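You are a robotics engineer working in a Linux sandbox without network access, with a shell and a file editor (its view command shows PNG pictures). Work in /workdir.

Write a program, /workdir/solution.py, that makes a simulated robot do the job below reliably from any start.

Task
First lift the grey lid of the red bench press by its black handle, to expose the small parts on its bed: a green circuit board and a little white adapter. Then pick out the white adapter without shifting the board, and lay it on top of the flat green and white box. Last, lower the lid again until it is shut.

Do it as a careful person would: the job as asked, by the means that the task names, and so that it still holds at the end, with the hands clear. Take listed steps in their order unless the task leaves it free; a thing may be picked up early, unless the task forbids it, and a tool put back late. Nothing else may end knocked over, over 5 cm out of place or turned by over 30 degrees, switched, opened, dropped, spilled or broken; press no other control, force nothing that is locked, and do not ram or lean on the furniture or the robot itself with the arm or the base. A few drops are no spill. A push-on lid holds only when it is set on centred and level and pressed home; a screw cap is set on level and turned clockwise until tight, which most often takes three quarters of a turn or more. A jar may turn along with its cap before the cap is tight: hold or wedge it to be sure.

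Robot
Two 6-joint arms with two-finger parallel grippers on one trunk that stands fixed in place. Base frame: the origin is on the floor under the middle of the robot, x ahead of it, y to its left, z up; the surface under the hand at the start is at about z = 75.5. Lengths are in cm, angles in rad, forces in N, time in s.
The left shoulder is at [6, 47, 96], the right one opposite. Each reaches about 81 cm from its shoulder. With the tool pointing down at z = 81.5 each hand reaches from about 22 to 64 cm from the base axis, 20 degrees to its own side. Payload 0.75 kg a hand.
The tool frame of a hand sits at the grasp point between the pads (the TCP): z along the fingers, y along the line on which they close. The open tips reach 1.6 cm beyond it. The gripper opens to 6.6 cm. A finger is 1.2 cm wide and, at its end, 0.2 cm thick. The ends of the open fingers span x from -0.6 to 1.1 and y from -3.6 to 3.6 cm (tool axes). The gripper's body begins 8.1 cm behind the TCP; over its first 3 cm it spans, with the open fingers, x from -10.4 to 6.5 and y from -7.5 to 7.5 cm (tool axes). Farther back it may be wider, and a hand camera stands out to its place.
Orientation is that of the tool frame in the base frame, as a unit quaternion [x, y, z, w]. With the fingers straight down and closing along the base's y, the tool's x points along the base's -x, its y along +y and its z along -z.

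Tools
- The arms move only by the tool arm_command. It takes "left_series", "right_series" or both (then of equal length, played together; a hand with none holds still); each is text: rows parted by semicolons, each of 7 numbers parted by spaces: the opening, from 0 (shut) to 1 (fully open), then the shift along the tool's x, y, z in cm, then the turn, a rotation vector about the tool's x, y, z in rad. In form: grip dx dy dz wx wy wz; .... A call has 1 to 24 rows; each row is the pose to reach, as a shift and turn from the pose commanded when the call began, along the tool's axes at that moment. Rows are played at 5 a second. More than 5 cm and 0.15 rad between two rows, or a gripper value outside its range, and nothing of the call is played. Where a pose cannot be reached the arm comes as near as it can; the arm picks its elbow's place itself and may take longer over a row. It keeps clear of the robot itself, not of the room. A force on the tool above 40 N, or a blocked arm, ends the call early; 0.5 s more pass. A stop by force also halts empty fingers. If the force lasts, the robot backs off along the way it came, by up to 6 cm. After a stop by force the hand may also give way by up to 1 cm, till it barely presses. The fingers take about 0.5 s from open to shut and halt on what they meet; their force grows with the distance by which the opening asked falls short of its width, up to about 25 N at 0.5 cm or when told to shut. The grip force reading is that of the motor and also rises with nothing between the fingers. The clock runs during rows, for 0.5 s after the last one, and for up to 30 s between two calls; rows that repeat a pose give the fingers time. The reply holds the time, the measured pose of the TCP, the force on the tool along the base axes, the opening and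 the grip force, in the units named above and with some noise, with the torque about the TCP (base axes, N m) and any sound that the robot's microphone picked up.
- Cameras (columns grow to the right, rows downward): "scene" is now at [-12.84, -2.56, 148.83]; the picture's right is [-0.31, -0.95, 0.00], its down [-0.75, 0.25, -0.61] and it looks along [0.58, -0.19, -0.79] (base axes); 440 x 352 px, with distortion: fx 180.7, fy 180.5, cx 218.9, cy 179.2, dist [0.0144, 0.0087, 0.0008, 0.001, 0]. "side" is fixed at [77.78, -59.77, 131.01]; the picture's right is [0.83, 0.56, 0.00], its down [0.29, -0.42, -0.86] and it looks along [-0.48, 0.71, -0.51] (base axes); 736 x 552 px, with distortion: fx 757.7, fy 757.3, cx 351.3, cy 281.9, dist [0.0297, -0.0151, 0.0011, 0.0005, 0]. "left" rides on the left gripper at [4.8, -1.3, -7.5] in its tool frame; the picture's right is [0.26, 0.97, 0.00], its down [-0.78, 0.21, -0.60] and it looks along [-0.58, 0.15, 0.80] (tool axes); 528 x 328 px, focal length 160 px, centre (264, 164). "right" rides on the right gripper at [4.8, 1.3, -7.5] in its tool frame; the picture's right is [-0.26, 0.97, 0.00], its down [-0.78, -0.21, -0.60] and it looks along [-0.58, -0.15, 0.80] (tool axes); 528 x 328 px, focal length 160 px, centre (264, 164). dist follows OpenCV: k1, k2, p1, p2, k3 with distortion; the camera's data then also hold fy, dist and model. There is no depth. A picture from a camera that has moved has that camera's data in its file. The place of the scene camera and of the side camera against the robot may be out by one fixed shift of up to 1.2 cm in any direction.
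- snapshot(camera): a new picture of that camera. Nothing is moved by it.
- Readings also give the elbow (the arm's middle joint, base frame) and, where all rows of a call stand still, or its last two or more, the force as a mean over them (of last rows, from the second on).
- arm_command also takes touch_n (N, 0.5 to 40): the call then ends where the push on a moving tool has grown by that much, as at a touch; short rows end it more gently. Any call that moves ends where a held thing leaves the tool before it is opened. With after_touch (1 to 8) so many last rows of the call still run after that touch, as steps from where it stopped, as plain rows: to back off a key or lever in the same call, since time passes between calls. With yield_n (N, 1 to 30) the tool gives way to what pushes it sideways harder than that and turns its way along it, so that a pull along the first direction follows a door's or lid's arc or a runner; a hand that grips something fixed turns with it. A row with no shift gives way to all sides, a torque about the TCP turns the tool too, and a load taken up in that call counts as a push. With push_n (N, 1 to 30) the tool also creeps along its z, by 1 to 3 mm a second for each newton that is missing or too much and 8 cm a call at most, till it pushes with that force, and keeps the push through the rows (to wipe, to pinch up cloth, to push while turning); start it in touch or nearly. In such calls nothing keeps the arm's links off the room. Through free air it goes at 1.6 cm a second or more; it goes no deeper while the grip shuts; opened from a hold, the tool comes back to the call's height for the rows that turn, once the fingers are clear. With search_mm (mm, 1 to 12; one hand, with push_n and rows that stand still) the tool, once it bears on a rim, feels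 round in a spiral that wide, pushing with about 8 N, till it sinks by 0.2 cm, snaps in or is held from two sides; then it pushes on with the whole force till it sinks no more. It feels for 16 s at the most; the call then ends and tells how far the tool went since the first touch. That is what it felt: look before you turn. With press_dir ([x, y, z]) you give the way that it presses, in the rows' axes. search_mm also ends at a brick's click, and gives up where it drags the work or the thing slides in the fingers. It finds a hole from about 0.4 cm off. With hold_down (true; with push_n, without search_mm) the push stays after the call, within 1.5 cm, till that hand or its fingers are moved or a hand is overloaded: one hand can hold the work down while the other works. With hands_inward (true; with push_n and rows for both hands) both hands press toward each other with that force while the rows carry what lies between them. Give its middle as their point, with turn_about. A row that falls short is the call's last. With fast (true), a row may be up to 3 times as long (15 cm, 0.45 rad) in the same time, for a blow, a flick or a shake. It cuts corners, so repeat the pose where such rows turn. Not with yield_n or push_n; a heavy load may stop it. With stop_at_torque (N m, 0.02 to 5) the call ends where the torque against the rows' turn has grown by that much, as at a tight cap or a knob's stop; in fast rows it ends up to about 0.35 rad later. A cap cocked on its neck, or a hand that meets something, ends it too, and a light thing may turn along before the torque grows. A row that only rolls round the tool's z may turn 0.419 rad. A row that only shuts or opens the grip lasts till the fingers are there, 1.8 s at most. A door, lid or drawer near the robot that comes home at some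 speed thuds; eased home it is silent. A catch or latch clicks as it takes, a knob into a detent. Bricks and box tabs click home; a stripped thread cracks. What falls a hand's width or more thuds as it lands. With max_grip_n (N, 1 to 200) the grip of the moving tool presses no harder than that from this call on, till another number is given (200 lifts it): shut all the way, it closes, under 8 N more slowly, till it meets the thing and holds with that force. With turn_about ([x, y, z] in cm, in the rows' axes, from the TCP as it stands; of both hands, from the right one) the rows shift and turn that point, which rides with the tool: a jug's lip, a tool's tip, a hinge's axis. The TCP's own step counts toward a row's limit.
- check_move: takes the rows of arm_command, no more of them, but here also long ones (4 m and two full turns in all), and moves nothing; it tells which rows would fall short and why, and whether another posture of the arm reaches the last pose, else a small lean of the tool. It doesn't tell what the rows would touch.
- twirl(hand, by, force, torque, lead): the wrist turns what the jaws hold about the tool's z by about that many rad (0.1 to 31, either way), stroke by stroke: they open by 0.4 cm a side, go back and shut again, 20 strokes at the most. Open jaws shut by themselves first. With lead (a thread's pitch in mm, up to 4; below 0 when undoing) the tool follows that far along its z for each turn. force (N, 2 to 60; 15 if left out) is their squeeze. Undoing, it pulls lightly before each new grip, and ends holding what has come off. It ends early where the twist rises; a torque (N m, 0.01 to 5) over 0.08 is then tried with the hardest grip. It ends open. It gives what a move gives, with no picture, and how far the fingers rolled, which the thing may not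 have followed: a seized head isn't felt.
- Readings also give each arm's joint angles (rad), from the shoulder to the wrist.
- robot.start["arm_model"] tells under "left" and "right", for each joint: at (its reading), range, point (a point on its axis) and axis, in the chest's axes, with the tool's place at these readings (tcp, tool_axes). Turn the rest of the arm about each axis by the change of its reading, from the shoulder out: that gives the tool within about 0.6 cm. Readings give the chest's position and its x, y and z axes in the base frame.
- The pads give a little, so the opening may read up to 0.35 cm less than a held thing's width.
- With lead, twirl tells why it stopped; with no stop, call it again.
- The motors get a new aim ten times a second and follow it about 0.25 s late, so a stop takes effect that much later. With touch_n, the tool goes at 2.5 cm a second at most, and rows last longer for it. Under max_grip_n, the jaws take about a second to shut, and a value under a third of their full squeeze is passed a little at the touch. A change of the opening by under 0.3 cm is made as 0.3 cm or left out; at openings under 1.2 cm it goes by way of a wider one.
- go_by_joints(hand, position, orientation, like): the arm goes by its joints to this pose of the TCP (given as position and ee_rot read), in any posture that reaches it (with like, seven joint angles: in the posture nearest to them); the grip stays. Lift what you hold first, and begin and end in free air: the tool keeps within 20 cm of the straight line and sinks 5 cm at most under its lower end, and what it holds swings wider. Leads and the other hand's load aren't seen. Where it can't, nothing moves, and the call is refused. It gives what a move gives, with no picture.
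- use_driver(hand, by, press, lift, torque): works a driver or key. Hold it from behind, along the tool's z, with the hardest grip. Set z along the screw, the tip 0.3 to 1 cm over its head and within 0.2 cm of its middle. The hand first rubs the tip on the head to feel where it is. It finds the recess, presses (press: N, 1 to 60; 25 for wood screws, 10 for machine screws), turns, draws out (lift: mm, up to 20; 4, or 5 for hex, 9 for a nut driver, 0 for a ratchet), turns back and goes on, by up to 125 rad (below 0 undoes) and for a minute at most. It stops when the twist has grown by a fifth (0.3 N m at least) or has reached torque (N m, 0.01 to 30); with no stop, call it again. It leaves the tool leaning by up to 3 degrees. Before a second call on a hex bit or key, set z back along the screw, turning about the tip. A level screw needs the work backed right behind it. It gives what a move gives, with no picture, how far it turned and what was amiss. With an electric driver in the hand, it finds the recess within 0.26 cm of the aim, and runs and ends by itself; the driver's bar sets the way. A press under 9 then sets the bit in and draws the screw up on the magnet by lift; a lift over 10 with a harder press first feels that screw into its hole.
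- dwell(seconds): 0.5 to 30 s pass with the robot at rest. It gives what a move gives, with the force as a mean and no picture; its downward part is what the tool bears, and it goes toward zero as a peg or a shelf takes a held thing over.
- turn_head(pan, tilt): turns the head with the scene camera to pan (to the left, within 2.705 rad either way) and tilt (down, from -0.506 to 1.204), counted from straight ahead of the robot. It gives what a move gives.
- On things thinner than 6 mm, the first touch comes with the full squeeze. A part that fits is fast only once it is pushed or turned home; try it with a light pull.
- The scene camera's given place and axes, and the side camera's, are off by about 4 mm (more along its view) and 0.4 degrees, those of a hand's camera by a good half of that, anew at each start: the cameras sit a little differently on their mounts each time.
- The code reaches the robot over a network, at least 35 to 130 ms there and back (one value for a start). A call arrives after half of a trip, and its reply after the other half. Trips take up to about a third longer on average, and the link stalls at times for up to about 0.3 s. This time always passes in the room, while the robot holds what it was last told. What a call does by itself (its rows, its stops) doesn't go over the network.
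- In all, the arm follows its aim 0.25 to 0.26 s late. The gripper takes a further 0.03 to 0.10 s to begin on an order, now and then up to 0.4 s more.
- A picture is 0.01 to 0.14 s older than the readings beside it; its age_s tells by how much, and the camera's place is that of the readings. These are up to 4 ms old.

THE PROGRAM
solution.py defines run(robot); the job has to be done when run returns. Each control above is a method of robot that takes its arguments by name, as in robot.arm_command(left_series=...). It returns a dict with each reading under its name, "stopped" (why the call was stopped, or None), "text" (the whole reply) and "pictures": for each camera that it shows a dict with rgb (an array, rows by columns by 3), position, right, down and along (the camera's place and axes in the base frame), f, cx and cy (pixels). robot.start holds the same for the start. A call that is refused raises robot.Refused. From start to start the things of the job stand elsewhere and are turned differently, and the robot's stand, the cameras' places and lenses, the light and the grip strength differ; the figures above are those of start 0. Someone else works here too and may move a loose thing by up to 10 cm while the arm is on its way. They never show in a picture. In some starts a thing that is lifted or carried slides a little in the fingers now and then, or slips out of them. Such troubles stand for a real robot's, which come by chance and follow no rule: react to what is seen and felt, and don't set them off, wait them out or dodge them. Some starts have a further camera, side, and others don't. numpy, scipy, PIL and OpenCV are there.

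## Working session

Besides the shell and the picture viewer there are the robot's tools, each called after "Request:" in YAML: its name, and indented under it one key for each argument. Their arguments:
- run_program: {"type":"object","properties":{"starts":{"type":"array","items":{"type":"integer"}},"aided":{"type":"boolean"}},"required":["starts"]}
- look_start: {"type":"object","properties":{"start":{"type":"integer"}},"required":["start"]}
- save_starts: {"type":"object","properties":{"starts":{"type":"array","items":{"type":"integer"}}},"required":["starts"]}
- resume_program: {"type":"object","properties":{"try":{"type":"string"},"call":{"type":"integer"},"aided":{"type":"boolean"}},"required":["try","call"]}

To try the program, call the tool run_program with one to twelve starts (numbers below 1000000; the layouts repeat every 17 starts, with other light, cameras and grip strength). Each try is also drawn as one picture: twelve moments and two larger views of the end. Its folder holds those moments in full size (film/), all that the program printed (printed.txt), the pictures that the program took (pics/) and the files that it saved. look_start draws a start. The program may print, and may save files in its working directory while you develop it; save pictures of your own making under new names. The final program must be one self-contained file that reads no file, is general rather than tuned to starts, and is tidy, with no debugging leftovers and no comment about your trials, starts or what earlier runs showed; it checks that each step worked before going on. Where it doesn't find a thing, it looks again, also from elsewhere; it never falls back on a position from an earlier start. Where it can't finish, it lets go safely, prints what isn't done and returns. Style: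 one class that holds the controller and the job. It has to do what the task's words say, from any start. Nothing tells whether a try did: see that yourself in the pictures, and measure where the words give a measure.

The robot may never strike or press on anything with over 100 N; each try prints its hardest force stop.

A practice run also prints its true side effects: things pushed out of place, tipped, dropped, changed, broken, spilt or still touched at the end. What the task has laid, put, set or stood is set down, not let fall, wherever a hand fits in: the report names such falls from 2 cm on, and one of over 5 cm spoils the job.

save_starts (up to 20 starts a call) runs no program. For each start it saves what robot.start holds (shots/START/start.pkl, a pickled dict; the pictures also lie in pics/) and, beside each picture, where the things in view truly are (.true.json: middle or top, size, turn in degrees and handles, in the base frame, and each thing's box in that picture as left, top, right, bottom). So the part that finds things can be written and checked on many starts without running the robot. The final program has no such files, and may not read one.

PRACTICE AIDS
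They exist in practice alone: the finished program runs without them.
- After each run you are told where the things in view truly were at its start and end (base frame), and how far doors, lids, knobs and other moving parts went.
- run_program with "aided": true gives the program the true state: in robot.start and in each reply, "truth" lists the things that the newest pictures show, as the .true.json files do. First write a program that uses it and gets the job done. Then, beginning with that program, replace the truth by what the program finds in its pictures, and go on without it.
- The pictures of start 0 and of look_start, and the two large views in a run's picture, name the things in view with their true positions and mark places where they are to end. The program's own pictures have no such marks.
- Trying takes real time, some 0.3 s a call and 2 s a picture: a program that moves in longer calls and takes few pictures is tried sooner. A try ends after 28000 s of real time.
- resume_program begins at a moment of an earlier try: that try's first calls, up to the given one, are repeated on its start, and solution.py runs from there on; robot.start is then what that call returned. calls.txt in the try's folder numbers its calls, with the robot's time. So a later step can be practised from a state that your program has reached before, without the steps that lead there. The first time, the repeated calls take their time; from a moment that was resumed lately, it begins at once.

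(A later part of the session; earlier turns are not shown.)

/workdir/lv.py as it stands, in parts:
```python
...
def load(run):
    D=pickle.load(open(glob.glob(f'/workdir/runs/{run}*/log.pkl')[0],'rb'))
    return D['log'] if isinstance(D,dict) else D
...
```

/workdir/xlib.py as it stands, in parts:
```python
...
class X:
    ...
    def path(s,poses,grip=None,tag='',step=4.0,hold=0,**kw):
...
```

View /workdir/v/b.png

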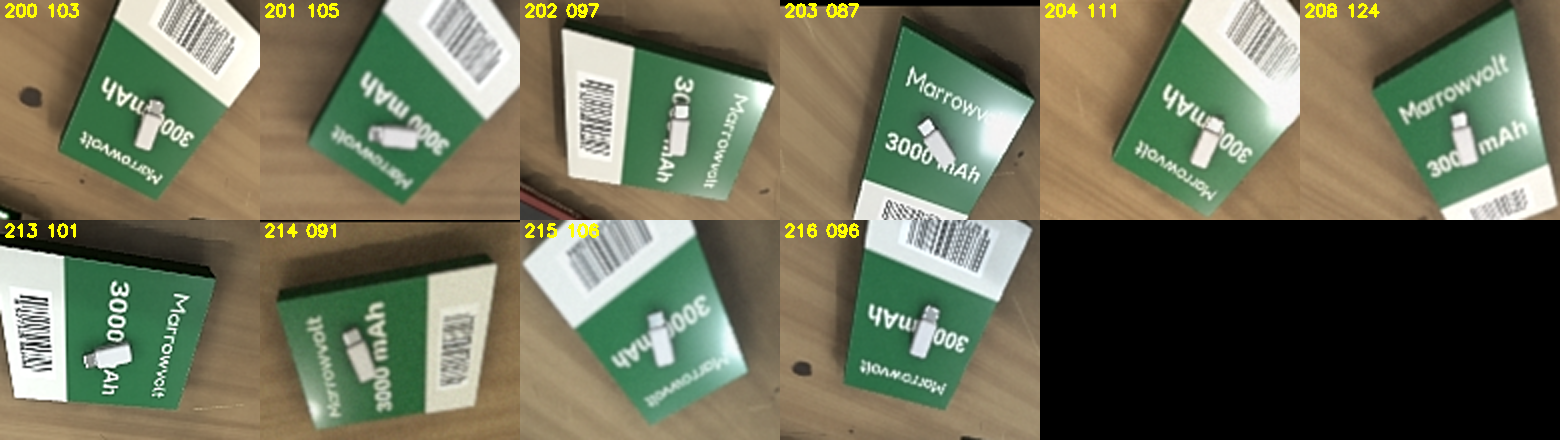

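```bash
cd /workdir && sed -n 820,1215p solution.py
```

```text
        return np.arctan2(y, x)

    # ---------------------------------------------------------------- the job: finding the press

    def park(self):
        self.travel(self.tool_pose(np.array([30, -42 * self.arm.side, 106]), -Z, Y, np.zeros(3)))

    def get_ready(self):
        """Take the arm on whose side the press stands, park the other, and calibrate the hand's camera."""
        found = self.press_candidates(self.make_view(self.robot.start["pictures"]["scene"]))
        worker = "left" if found and found[0][0][1] > 0 else "right"
        for hand in sorted(self.arms, key=lambda name: name == worker):
            self.arm = self.arms[hand]
            if hand != worker or not found:
                self.park()
        self.press = found[0] if found else None
        if found and self.ease([self.lookout(25 * DEG)]) > -0.3:
            self.travel(self.lookout(25 * DEG))
        self.calibrate_eye(self.hand_view())
        self.survey(self.SHUT)

    def survey(self, *lids):
        """Look at the whole press from above and return that view. Search anew if it is not where it was."""
        arm = self.arm
        for place in self.places_of_press():
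            if place is not self.press:
                self.press, arm.fixes = place, []
            for lean in np.array([35, 20]) * DEG:
                if self.ease([self.lookout(lean)]) > -0.3:
                    self.travel(self.lookout(lean))
                    view = self.hand_view()
                    if self.see_press(view, *lids):
                        return view
        raise RuntimeError("the press is not to be seen")

    def places_of_press(self):
        if self.press is not None:
            yield self.press
            yield self.press[0].copy(), self.press[1]
        self.park()
        for pan in (-0.3 * self.arm.side, 0.3 * self.arm.side):
            self.robot.turn_head(pan=pan, tilt=0.9)
            yield from self.press_candidates(self.scene_view())[:2]

    # ---------------------------------------------------------------- the job: the lid

    def reach_in(self, pose, opening):
        """Bring the open fingers to a pose on the press, looking on the way. True if they got there.

        Where the close look is unclear, a second one from farther back has to confirm the press's place.
        """
        self.arm.opening = opening
        for _ in range(2):
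            self.travel(self.backed(pose, 8))
            if not self.look():
                return False
            self.travel(self.backed(pose, 2.6))
            self.settle(self.backed(pose, 2.6))
            if self.look():
                break
        self.settle(self.backed(pose, 2.6), 0.12)
        self.move(pose, pace=1.0)
        self.settle(pose)
        return True

    def holds(self, width, within=0.35):
        return self.arm.opening == 0 and abs(self.arm.gap - width) < within

    def withdraw(self):
        """Lift the open fingers off what they touch, then draw them back along their length.

        If a pad clings to the handle and stops the lift, the wrist nods to take the pad off it.
        """
        start, stopped = self.true_pose()[0][2], None
        for _ in range(5):
            risen = self.true_pose()[0][2] - start
            if risen > 1.8:
                break
            stopped = self.raise_shoulder(0.025, 0.4, nod=0.07 if stopped and risen < 0.5 else 0)
        for pace in (1.0, 4.0):
            pose = self.backed(self.true_pose(), 4)
            if self.joints_for(pose) is None:
                self.raise_shoulder(0.06, pace)
            else:
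                self.travel(pose, pace=pace)

    def let_go(self, opening):
        self.set_fingers(opening)
        self.withdraw()

    def open_lid(self):
        for _ in range(6):
            if self.lid < 1:
                self.lift_handle()
            else:
                self.tip_over()
            self.survey(self.OPEN, self.UPRIGHT, self.SHUT)
            if self.lid > self.OPEN - 10 * DEG:
                return
        raise RuntimeError("the lid does not stay open")

    def lift_handle(self):
        """Lift the lid by its handle till it stands upright or leans back, from where it sinks onto its stop.

        The hand leans forwards as far as reach demands. The more it leans, the shallower it must hold
        the bar at the top, or the near finger would wedge against the lid's edge. The bar rolls between
        the pads on the way, which lets the depth of the grip change little by little.
        """
        def grip(option, lid, deeper=0.0):
            last = np.clip((118 * DEG - sum(option)) * 7.4 - 0.2, 0, 0.7)
            return np.interp(lid, (0, 75 * DEG), (min(last + 0.55, 0.75), last)) + deeper

        def pose(option, lid, deeper=0.0):
            return self.handle_pose(lid, option[1], grip(option, lid, deeper))

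        options = np.array([(93, lean) for lean in range(8, 25, 2)] + [(91, 26), (90, 27)]) * DEG
        option = self.choose(options, lambda o: [pose(o, 0), pose(o, o[0])])
        if not self.reach_in(pose(option, 0), 3.0):
            return
        self.set_fingers(0, max_grip_n=6)
        top, deeper = option[0], 0.0
        for stage in range(1, 9):
            if not self.holds(2 * self.BAR_RADIUS):
                return self.let_go(3.0)
            aim = stage * 10 * DEG
            self.move(pose(option, aim, deeper), pace=0.8)
            if stage in (4, 6, 8):
                self.look(self.bar_in_hand()[0])
            lacking = grip(option, aim) - self.bar_in_hand()[1]
            deeper = np.clip(deeper + 0.6 * (lacking if stage < 7 else max(lacking, 0)), -0.5, 0.6)
        for _ in range(3):
            lacking = top - self.bar_in_hand()[0]
            lids = [lid for lid in self.arc(aim, min(aim + lacking, top + 5 * DEG))
                    if self.joints_for(pose(option, lid, deeper)) is not None]
            if lacking < 1.2 * DEG or aim > top + 4 * DEG or not lids or not self.holds(2 * self.BAR_RADIUS):
                break
            self.move(*[pose(option, lid, deeper) for lid in lids], pace=0.5, hold=1)
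            self.look(self.bar_in_hand()[0])
            aim = lids[-1]
        if self.bar_in_hand()[0] < 86 * DEG and self.holds(2 * self.BAR_RADIUS):
            self.move(*[pose(option, lid) for lid in self.arc(aim, 0)], pace=0.5)
            return self.let_go(3.0)
        self.let_go(1.5)

    def tip_over(self):
        """Push the upright lid past its balance by the handle, with the back of the far finger."""
        start, end, opening, depth = self.lid, 100 * DEG, 6.0, 0.6
        short = opening / 2 + depth + self.BAR_RADIUS
        lean = self.choose(np.arange(10, 31, 5) * DEG, lambda l: [self.handle_pose(end, l, depth, short)])
        if self.reach_in(self.handle_pose(start, lean, depth, short + 0.6), opening):
            self.move(*[self.handle_pose(lid, lean, depth, short) for lid in self.arc(start, end)], pace=0.5)
            self.withdraw()

    def lower_lid(self):
        """Ease the lid down. Behind the open lid the handle is out of reach, so hold its outer strip."""
        start = self.lid
        lean = self.choose(np.arange(20, 46, 5) * DEG,
                           lambda l: [self.strip_pose(lid, l) for lid in (start, start / 2, 0)], 0.15)
        if not self.reach_in(self.strip_pose(start, lean), 3.3):
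            return
        self.set_fingers(0, max_grip_n=200)
        for end, pace in ((60 * DEG, 1.2), (30 * DEG, 1.0), (13 * DEG, 0.5), (-4 * DEG, 0.12)):
            if end < start and self.holds(self.STRIP_WIDTH):
                self.move(*[self.strip_pose(lid, lean) for lid in self.arc(start, end)], pace=pace)
                start = end
                if end > 20 * DEG:
                    self.look(end, spread=0.06)
        self.let_go(3.2)

    def shut_lid(self):
        for _ in range(4):
            self.survey(self.OPEN, self.UPRIGHT, self.SHUT)
            if self.lid < 1.5 * DEG:
                return
            self.lower_lid()
        raise RuntimeError("the lid does not shut")

    # ---------------------------------------------------------------- the job: the adapter

    def holds_adapter(self):
        return self.holds(self.pinch.width, 0.6)

    def overlook(self, point, twist=0.0):
        """Look for the adapter round a point on the desk, if the hand can get over it. True if seen."""
        for more in (0, -0.4, 0.4):
            for lean in np.array([20, 10, 35, 0, 50]) * DEG:
                axes = turn(Z * (self.bearing(point) + twist + more)) @ turn(-Y * lean)
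                pose = self.tool_pose(point, axes @ -Z, axes @ Y, np.array([2.3, 0, 14]))
                if self.has_room(pose) and self.ease([pose]) > -0.1:
                    self.travel(pose)
                    view = self.hand_view()
                    self.see_box(view, point, 20)
                    return self.see_adapter(view, point, 12)
        return False

    def find_adapter(self):
        """Look for the adapter where it was last, then on the bed, then over the desk. True if seen."""
        if self.adapter and self.adapter.on != "bed":
            if any(self.overlook(self.adapter.foot, twist) for twist in (0, -0.8, 0.8)):
                return True
        view = self.survey(self.lid)
        self.see_board(view)
        if self.see_adapter(view, self.bed_middle(), 12):
            return True
        for depth, aside in ((-14, 0), (-23, 0), (-32, 0), (-27, -16), (-17, -16), (-17, 16), (-27, 16)):
            point = self.press[0] + self.press[1] @ (depth, aside, self.DESK_Z)
            if self.overlook(np.r_[max(point[0], self.DECK_X + 7), point[1:]]):
                return True
        return False

    def taken_up(self, points):
        """Which points round the adapter are taken up by the board, the press or the box."""
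        if self.adapter.on == "desk":
            return self.over_press(points, 0.2) | self.over_box(points, 0.2)
        return self.over(points, self.board, self.BOARD, 0)

    def place_pinch(self, pinch):
        """The pose of a pinch, shifted so that no finger comes down on a neighbour, and the room beside the adapter."""
        heading = pinch.heading + wrap(self.adapter.yaw + pinch.angle - pinch.heading, np.pi)
        along, across, _ = turn(Z * heading).T
        steps, rooms = np.arange(0, 1.7, 0.05), []
        for side in (1, -1):
            lane = (self.adapter.foot + side * (pinch.span / 2 + steps[:, None, None]) * across
                    + np.linspace(-0.9, 0.9, 5)[:, None] * along)
            rooms.append(steps[self.taken_up(lane).any(1)].min(initial=1.7))
        play = np.clip((np.array(rooms) - 0.25) / 2, 0.15, self.FINGER_PLAY)
        return self.pinch_pose(self.adapter.foot + across * (play[0] - play[1]), heading, pinch.lean), min(rooms)

    def choose_pinch(self):
        """Across the adapter if possible, else end to end; squarely if possible, else a little askew."""
        pinches = []
        for quarter, twist, lean in product(range(4), (0, 10, -10, 20, -20), range(-30, 51, 5)):
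            angle, (width, span) = (90 * quarter + twist) * DEG, self.PINCH_SIZES[quarter % 2]
            pinch = SimpleNamespace(angle=angle, heading=self.adapter.yaw + angle, lean=lean * DEG,
                                    width=width, span=span)
            pinch.pose, room = self.place_pinch(pinch)
            aside = abs(wrap(pinch.heading - self.bearing(self.adapter.foot), 2 * np.pi))
            pinch.cost = (abs(lean - 22) / 10 + abs(twist) * width / 6 + 3 * (quarter % 2) + aside
                          + 20 * max(0.8 - room, 0))
            pinches.append(pinch)
        best = None
        for pinch in sorted(pinches, key=lambda p: p.cost):
            if best and pinch.cost > best.cost:
                break
            ease = self.ease([pinch.pose, self.backed(pinch.pose, 8)]) if self.has_room(pinch.pose) else -np.inf
            pinch.cost += 25 * max(0.1 - ease, 0)
            if ease > -0.3 and (best is None or pinch.cost < best.cost):
                best = pinch
        if best is None:
            raise RuntimeError("the adapter lies out of reach")
        return best

    def approach_adapter(self):
        """Bring the open fingers just over the adapter, following it by sight. Returns the pinch's pose, or None."""
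        pinch = self.pinch = self.choose_pinch()
        self.arm.opening, pose = pinch.span + 2 * self.FINGER_PLAY, pinch.pose
        for back in (8, 2.2, 2.2, 2.2):
            self.travel(self.backed(pose, back))
            if back < 3:
                self.settle(self.backed(pose, back))
            view, last = self.hand_view(), pose
            if self.adapter.on == "bed":
                self.see_press(view, self.lid)
            if not self.see_adapter(view, self.adapter.foot, 4):
                return None
            pose = self.place_pinch(pinch)[0]
            if np.linalg.norm(offset(pose, pinch.pose) * [1, 1, 1, 6, 6, 6]) > 3 or self.ease([pose]) < -0.4:
                return None
            if back < 3 and np.linalg.norm(pose[0] - last[0]) < 0.4:
                break
        self.settle(self.backed(pose, 2.2), 0.12)
        self.move(self.raised(pose, 0.9), pace=1.0)
        self.settle(self.raised(pose, 0.9))
        return pose

    def pick_adapter(self):
        """Pinch the adapter with the fingertips resting beside it, and raise it a little. True if it is held."""
        pose = self.approach_adapter()
        if pose is not None and self.lower_to_touch(pose):
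            self.set_fingers(0, max_grip_n=15)
        if self.holds_adapter():
            lifted = self.raised(self.true_pose(), self.CARRY_HEIGHT - self.adapter.foot[2])
            self.travel(lifted, pace=0.8)
            self.settle(lifted, 0.5, tries=2)
        if not self.holds_adapter():
            self.let_go(self.pinch.span + self.FINGER_PLAY)
        return self.holds_adapter()

    def lower_to_touch(self, pose):
        """Lower the hand until it stays behind its aim. True if it then rests at about this pose."""
        heights = [self.true_pose()[0][2] - pose[0][2]]
        for aim in np.arange(heights[0] - 0.3, -3.2, -0.3):
            self.move(self.raised(pose, aim), pace=0.4, hold=1)
            heights.append(self.true_pose()[0][2] - pose[0][2])
            if (heights[-1] < min(1.2, heights[0] - 0.2) and heights[-1] > aim + 0.4
                    and len(heights) > 3 and heights[-1] > heights[-3] - 0.15):
                break
        return abs(heights[-1]) < 1.2

    def find_box(self):
        """Find the box with the head's camera, turning the head if need be. True if seen."""
        for pan in (None, -0.4, 0.4, 0):
            if pan is not None:
                self.robot.turn_head(pan=pan, tilt=1.0)
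            if self.see_box(self.scene_view(), np.array([35, 0]), 48):
                return True
        return False

    def way_to(self, goal, count):
        """Poses on a straight line from the present one to a goal; the hand turns mostly late."""
        start = self.true_pose()
        way = offset(goal, start)
        return [shifted(start, way * np.repeat([share, share ** 2], 3)) for share in np.arange(1, count + 1) / count]

    def laying_pose(self):
        """A pose within reach that lays the adapter about level on the middle of the box."""
        middle, lean = self.box[0], self.pinch.lean
        heading = self.bearing(middle) + np.pi * (lean < 0)
        changes = sorted(product(range(-180, 180, 20), range(-25, 26, 5)), key=lambda c: abs(c[0]) + 4 * abs(c[1]))
        poses = (self.pinch_pose(middle, heading + twist * DEG, lean + more * DEG) for twist, more in changes)
        return self.choose(filter(self.has_room, poses), lambda p: self.way_to(p, 3)[1:] + [self.backed(p, 4)], 0.1)

    def glide(self, goal):
        """Move level in short stretches, low enough for a slip to do no harm. True if the adapter is still held."""
        count = int(np.linalg.norm(goal[0] - self.true_pose()[0]) / 8) + 1
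        way = self.way_to(goal, 4 * count)
        for first in range(0, len(way), 4):
            self.travel(*way[first:first + 4], pace=1.6)
            if not self.holds_adapter():
                position, axes = self.true_pose()
                self.adapter.foot = np.r_[(position + axes @ self.TIP)[:2], self.DESK]
                self.adapter.on = "box" if self.over_box(self.adapter.foot, -1.5) else "desk"
                return False
            self.settle(way[first + 3], 0.6, tries=1)
        return True

    def carry_to_box(self):
        """Carry the adapter until the box is seen under it. Returns the laying pose, or None if it slipped."""
        start = self.true_pose()
        for _ in range(4):
            if not self.find_box():
                break
            for _ in range(3):
                middle, pose = self.box[0], self.laying_pose()
                if not self.glide(self.raised(pose, self.CARRY_HEIGHT - middle[2])):
                    return None
                if not self.see_box(self.hand_view(), middle, 18):
                    break
                if np.linalg.norm(self.box[0] - middle) < 2:
                    pose = pose[0] + self.spot_on_box() - middle, pose[1]
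                    return pose if self.glide(self.raised(pose, self.CARRY_HEIGHT - middle[2])) else None
            if not self.glide(start):
                return None
        raise RuntimeError("the box is not to be seen")

    def spot_on_box(self):
        """A place near the box's middle, but clear of its white end, where the adapter would not show."""
        return self.box[0] - 1.2 * self.box[1][:, 0]

    def lay_adapter(self):
        """Set the adapter down on the box or, if that cannot be done, on whatever lies under it."""
        try:
            pose = self.carry_to_box()
        except RuntimeError:
            self.lower_to_touch(self.raised(self.true_pose(), self.DESK + self.BOX[2] - self.CARRY_HEIGHT))
            raise
        if pose is not None:
            self.adapter.foot, self.adapter.on = self.spot_on_box(), "box" if self.lower_to_touch(pose) else "desk"
        self.let_go(self.pinch.width + 2 * self.FINGER_PLAY)

    def move_adapter(self):
        """Glare or print can hide the adapter on the box: let go there and seen nowhere else, it counts as laid."""
        for _ in range(8):
            seen = self.find_adapter()
            if self.adapter and self.adapter.on == "box" and self.over_box(self.adapter.foot, -1):
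                return
            if seen and self.pick_adapter():
                self.lay_adapter()
        raise RuntimeError("the adapter does not get onto the box" if seen else "the adapter is not to be seen")

    def run(self):
        steps = [("find the press", self.get_ready), ("lift the lid", self.open_lid),
                 ("lay the adapter on the box", self.move_adapter), ("shut the lid", self.shut_lid)]
        for done, (_, step) in enumerate(steps):
            try:
                step()
            except (RuntimeError, self.robot.Refused) as reason:
                print(f"Stopped, as {reason}. Not done: " + ", ".join(name for name, _ in steps[done:]) + ".")
                with suppress(RuntimeError, self.robot.Refused):
                    self.let_go(max(self.arm.gap, 3.2))
                return
        print("Done: the adapter lies on the box and the lid is shut.")


def run(robot):
    PressJob(robot).run()
```

```bash
cd /workdir && ls runs/022_start204/pics | grep png | tr '\n' ' '; echo; for s in 200 201 202 203 204 208 213 214 215 216; do echo -n "$s: "; ls runs/022_start$s/pics/*.png | wc -l; tail -1 runs/022_start$s/calls.txt; done
python - <<'E'
import cv2,glob,numpy as np,json,os
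fs=sorted(glob.glob('runs/022_start204/pics/*_right.png'))
ims=[]
for f in fs:
    j=json.load(open(f[:-4]+'.json'))
    print(os.path.basename(f), np.round(j.get('position'),1))
    im=cv2.imread(f); cv2.putText(im,os.path.basename(f),(5,20),0,0.7,(0,255,255),2); ims.append(im)
ims=ims[8:24]
while len(ims)%4: ims.append(np.zeros_like(ims[0]))
cv2.imwrite('v/c204.png',np.vstack([np.hstack(ims[i:i+4]) for i in range(0,len(ims),4)]))
E
```

```text
000_left.png 000_right.png 000_scene.png 000_side.png 004_right.png 006_right.png 009_right.png 012_right.png 025_right.png 029_right.png 032_right.png 035_right.png 042_right.png 045_right.png 047_right.png 053_right.png 061_right.png 063_right.png 069_right.png 085_scene.png 090_right.png 111_right.png 114_right.png 116_right.png 122_right.png 129_right.png 131_right.png 142_right.png 
200: 25
110 138.7 s snapshot
201: 27
115 153.9 s snapshot
202: 25
108 144.2 s snapshot
203: 25
98 129.8 s snapshot
204: 28
118 160.2 s snapshot
208: 28
130 175.9 s snapshot
213: 26
111 150.2 s snapshot
214: 26
100 142.1 s snapshot
215: 26
112 148.8 s snapshot
216: 25
106 146.4 s snapshot
000_right.png [ 29.5 -22.9 111.3]
004_right.png [ 39.8 -11.4 100.5]
006_right.png [ 36.2 -11.4  98.1]
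009_right.png [ 45.7 -24.9  94.9]
012_right.png [ 47.  -21.7  89.8]
025_right.png [ 51.6 -20.1  91.7]
029_right.png [ 54.4 -20.1  92.8]
032_right.png [ 57.6 -20.   92.9]
035_right.png [ 60.3 -19.9  92. ]
042_right.png [ 38.3 -11.   98.2]
045_right.png [ 38.2 -10.9  98.2]
047_right.png [43.6 -6.5 91.7]
053_right.png [45.7 -6.8 86.3]
061_right.png [ 38.2 -11.   98.5]
063_right.png [42.5 -4.4 90. ]
069_right.png [45.3 -3.4 85.2]
090_right.png [24.8 -7.4 85.2]
111_right.png [ 28.  -13.7  96.3]
114_right.png [ 38.  -10.9  97.8]
116_right.png [ 50.4 -18.4  99.7]
122_right.png [ 52.8 -18.3  95. ]
129_right.png [ 46.5 -18.3  91.1]
131_right.png [ 42.8 -17.8  86.6]
142_right.png [ 38.  -10.9  97.6]
```

View /workdir/v/c204.png

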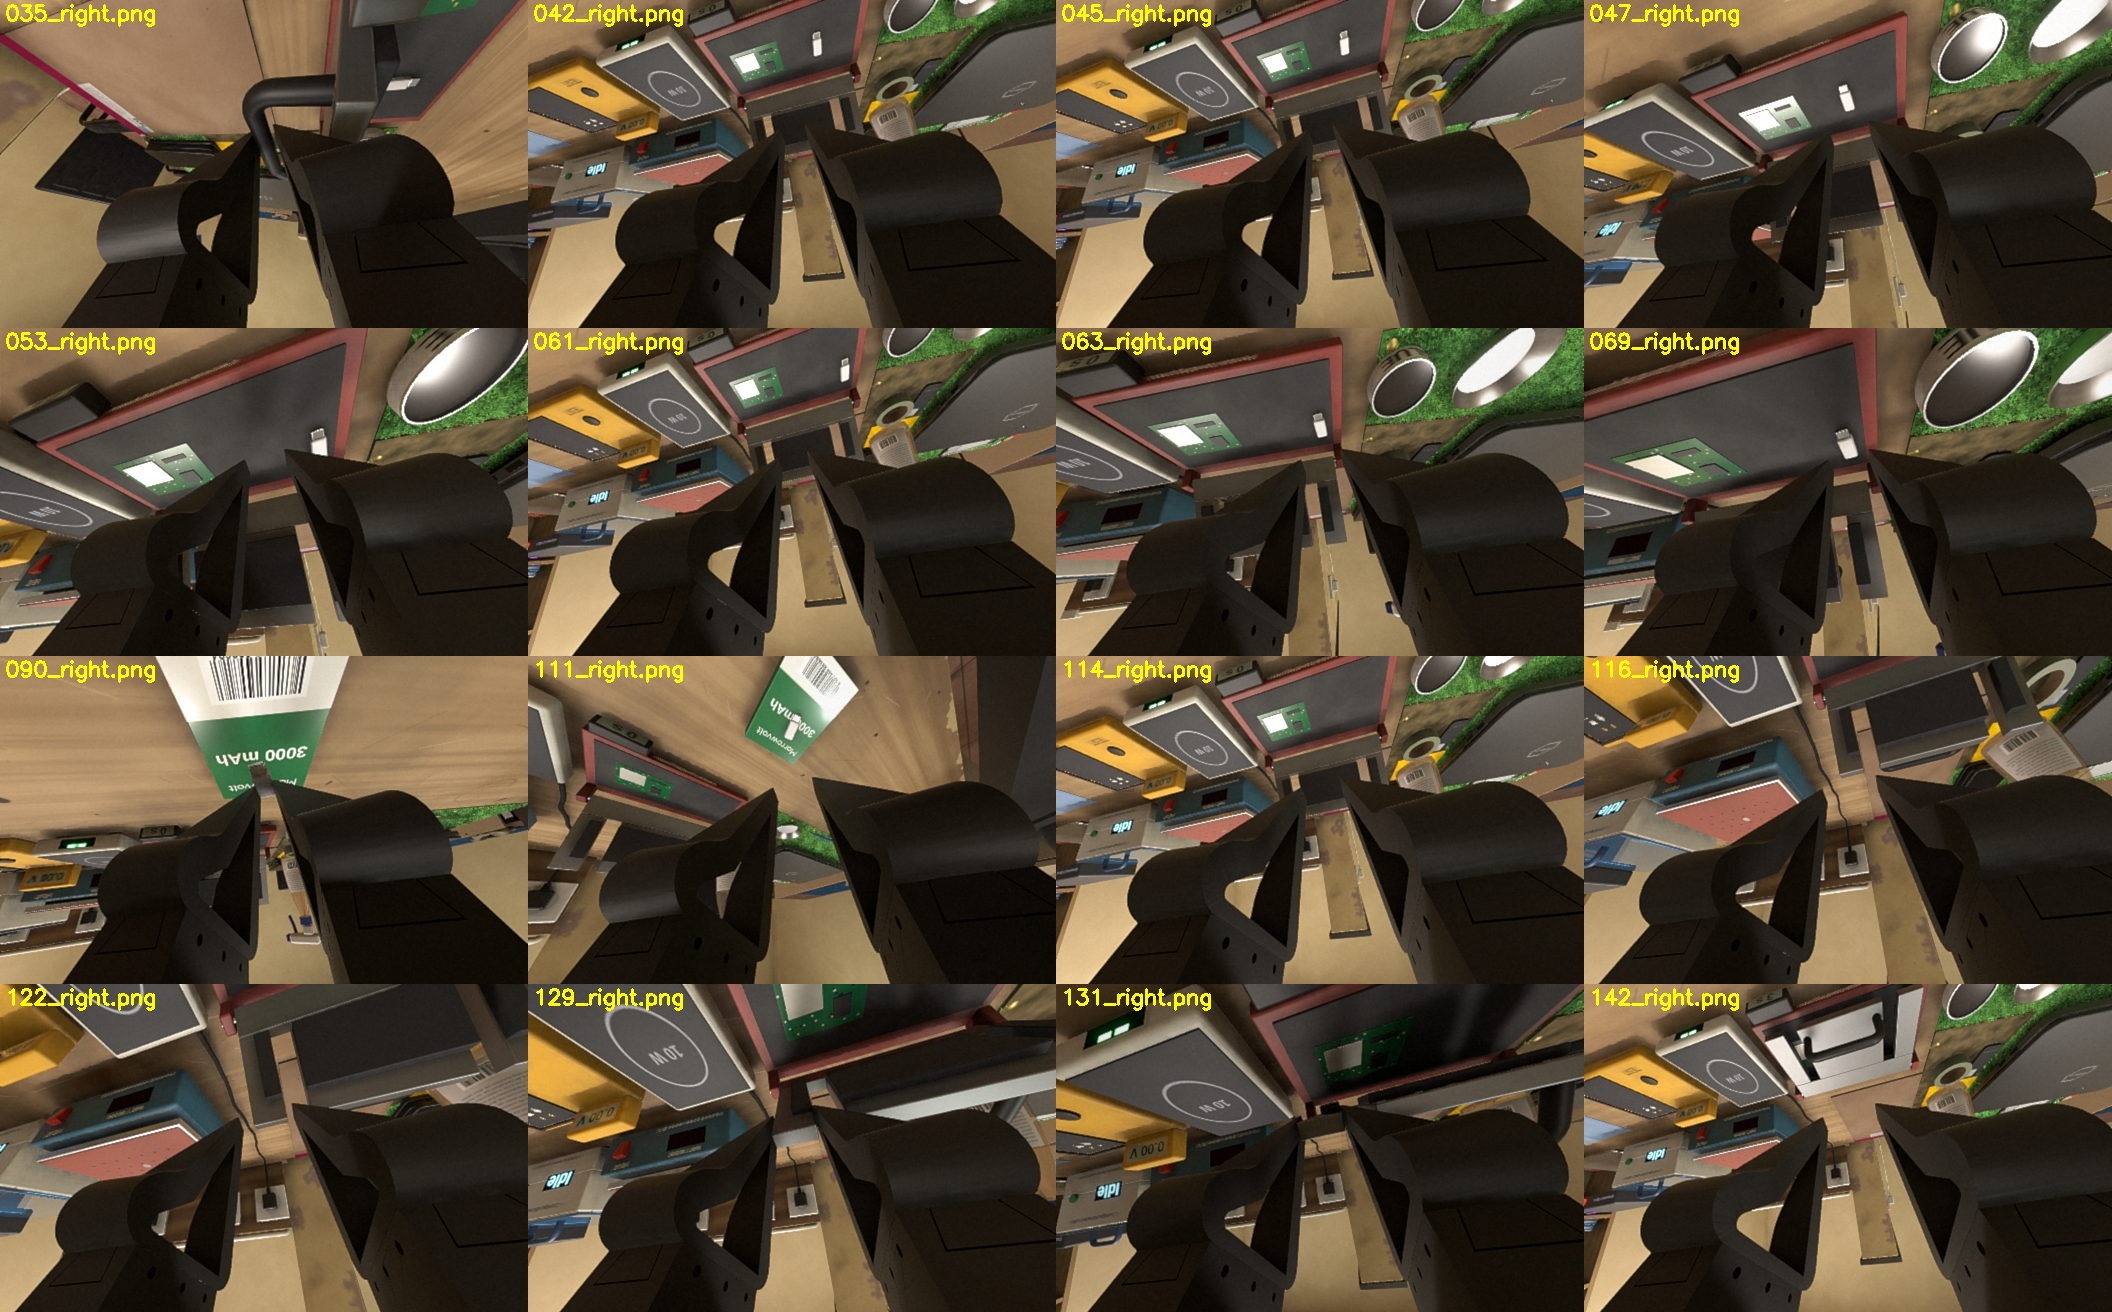

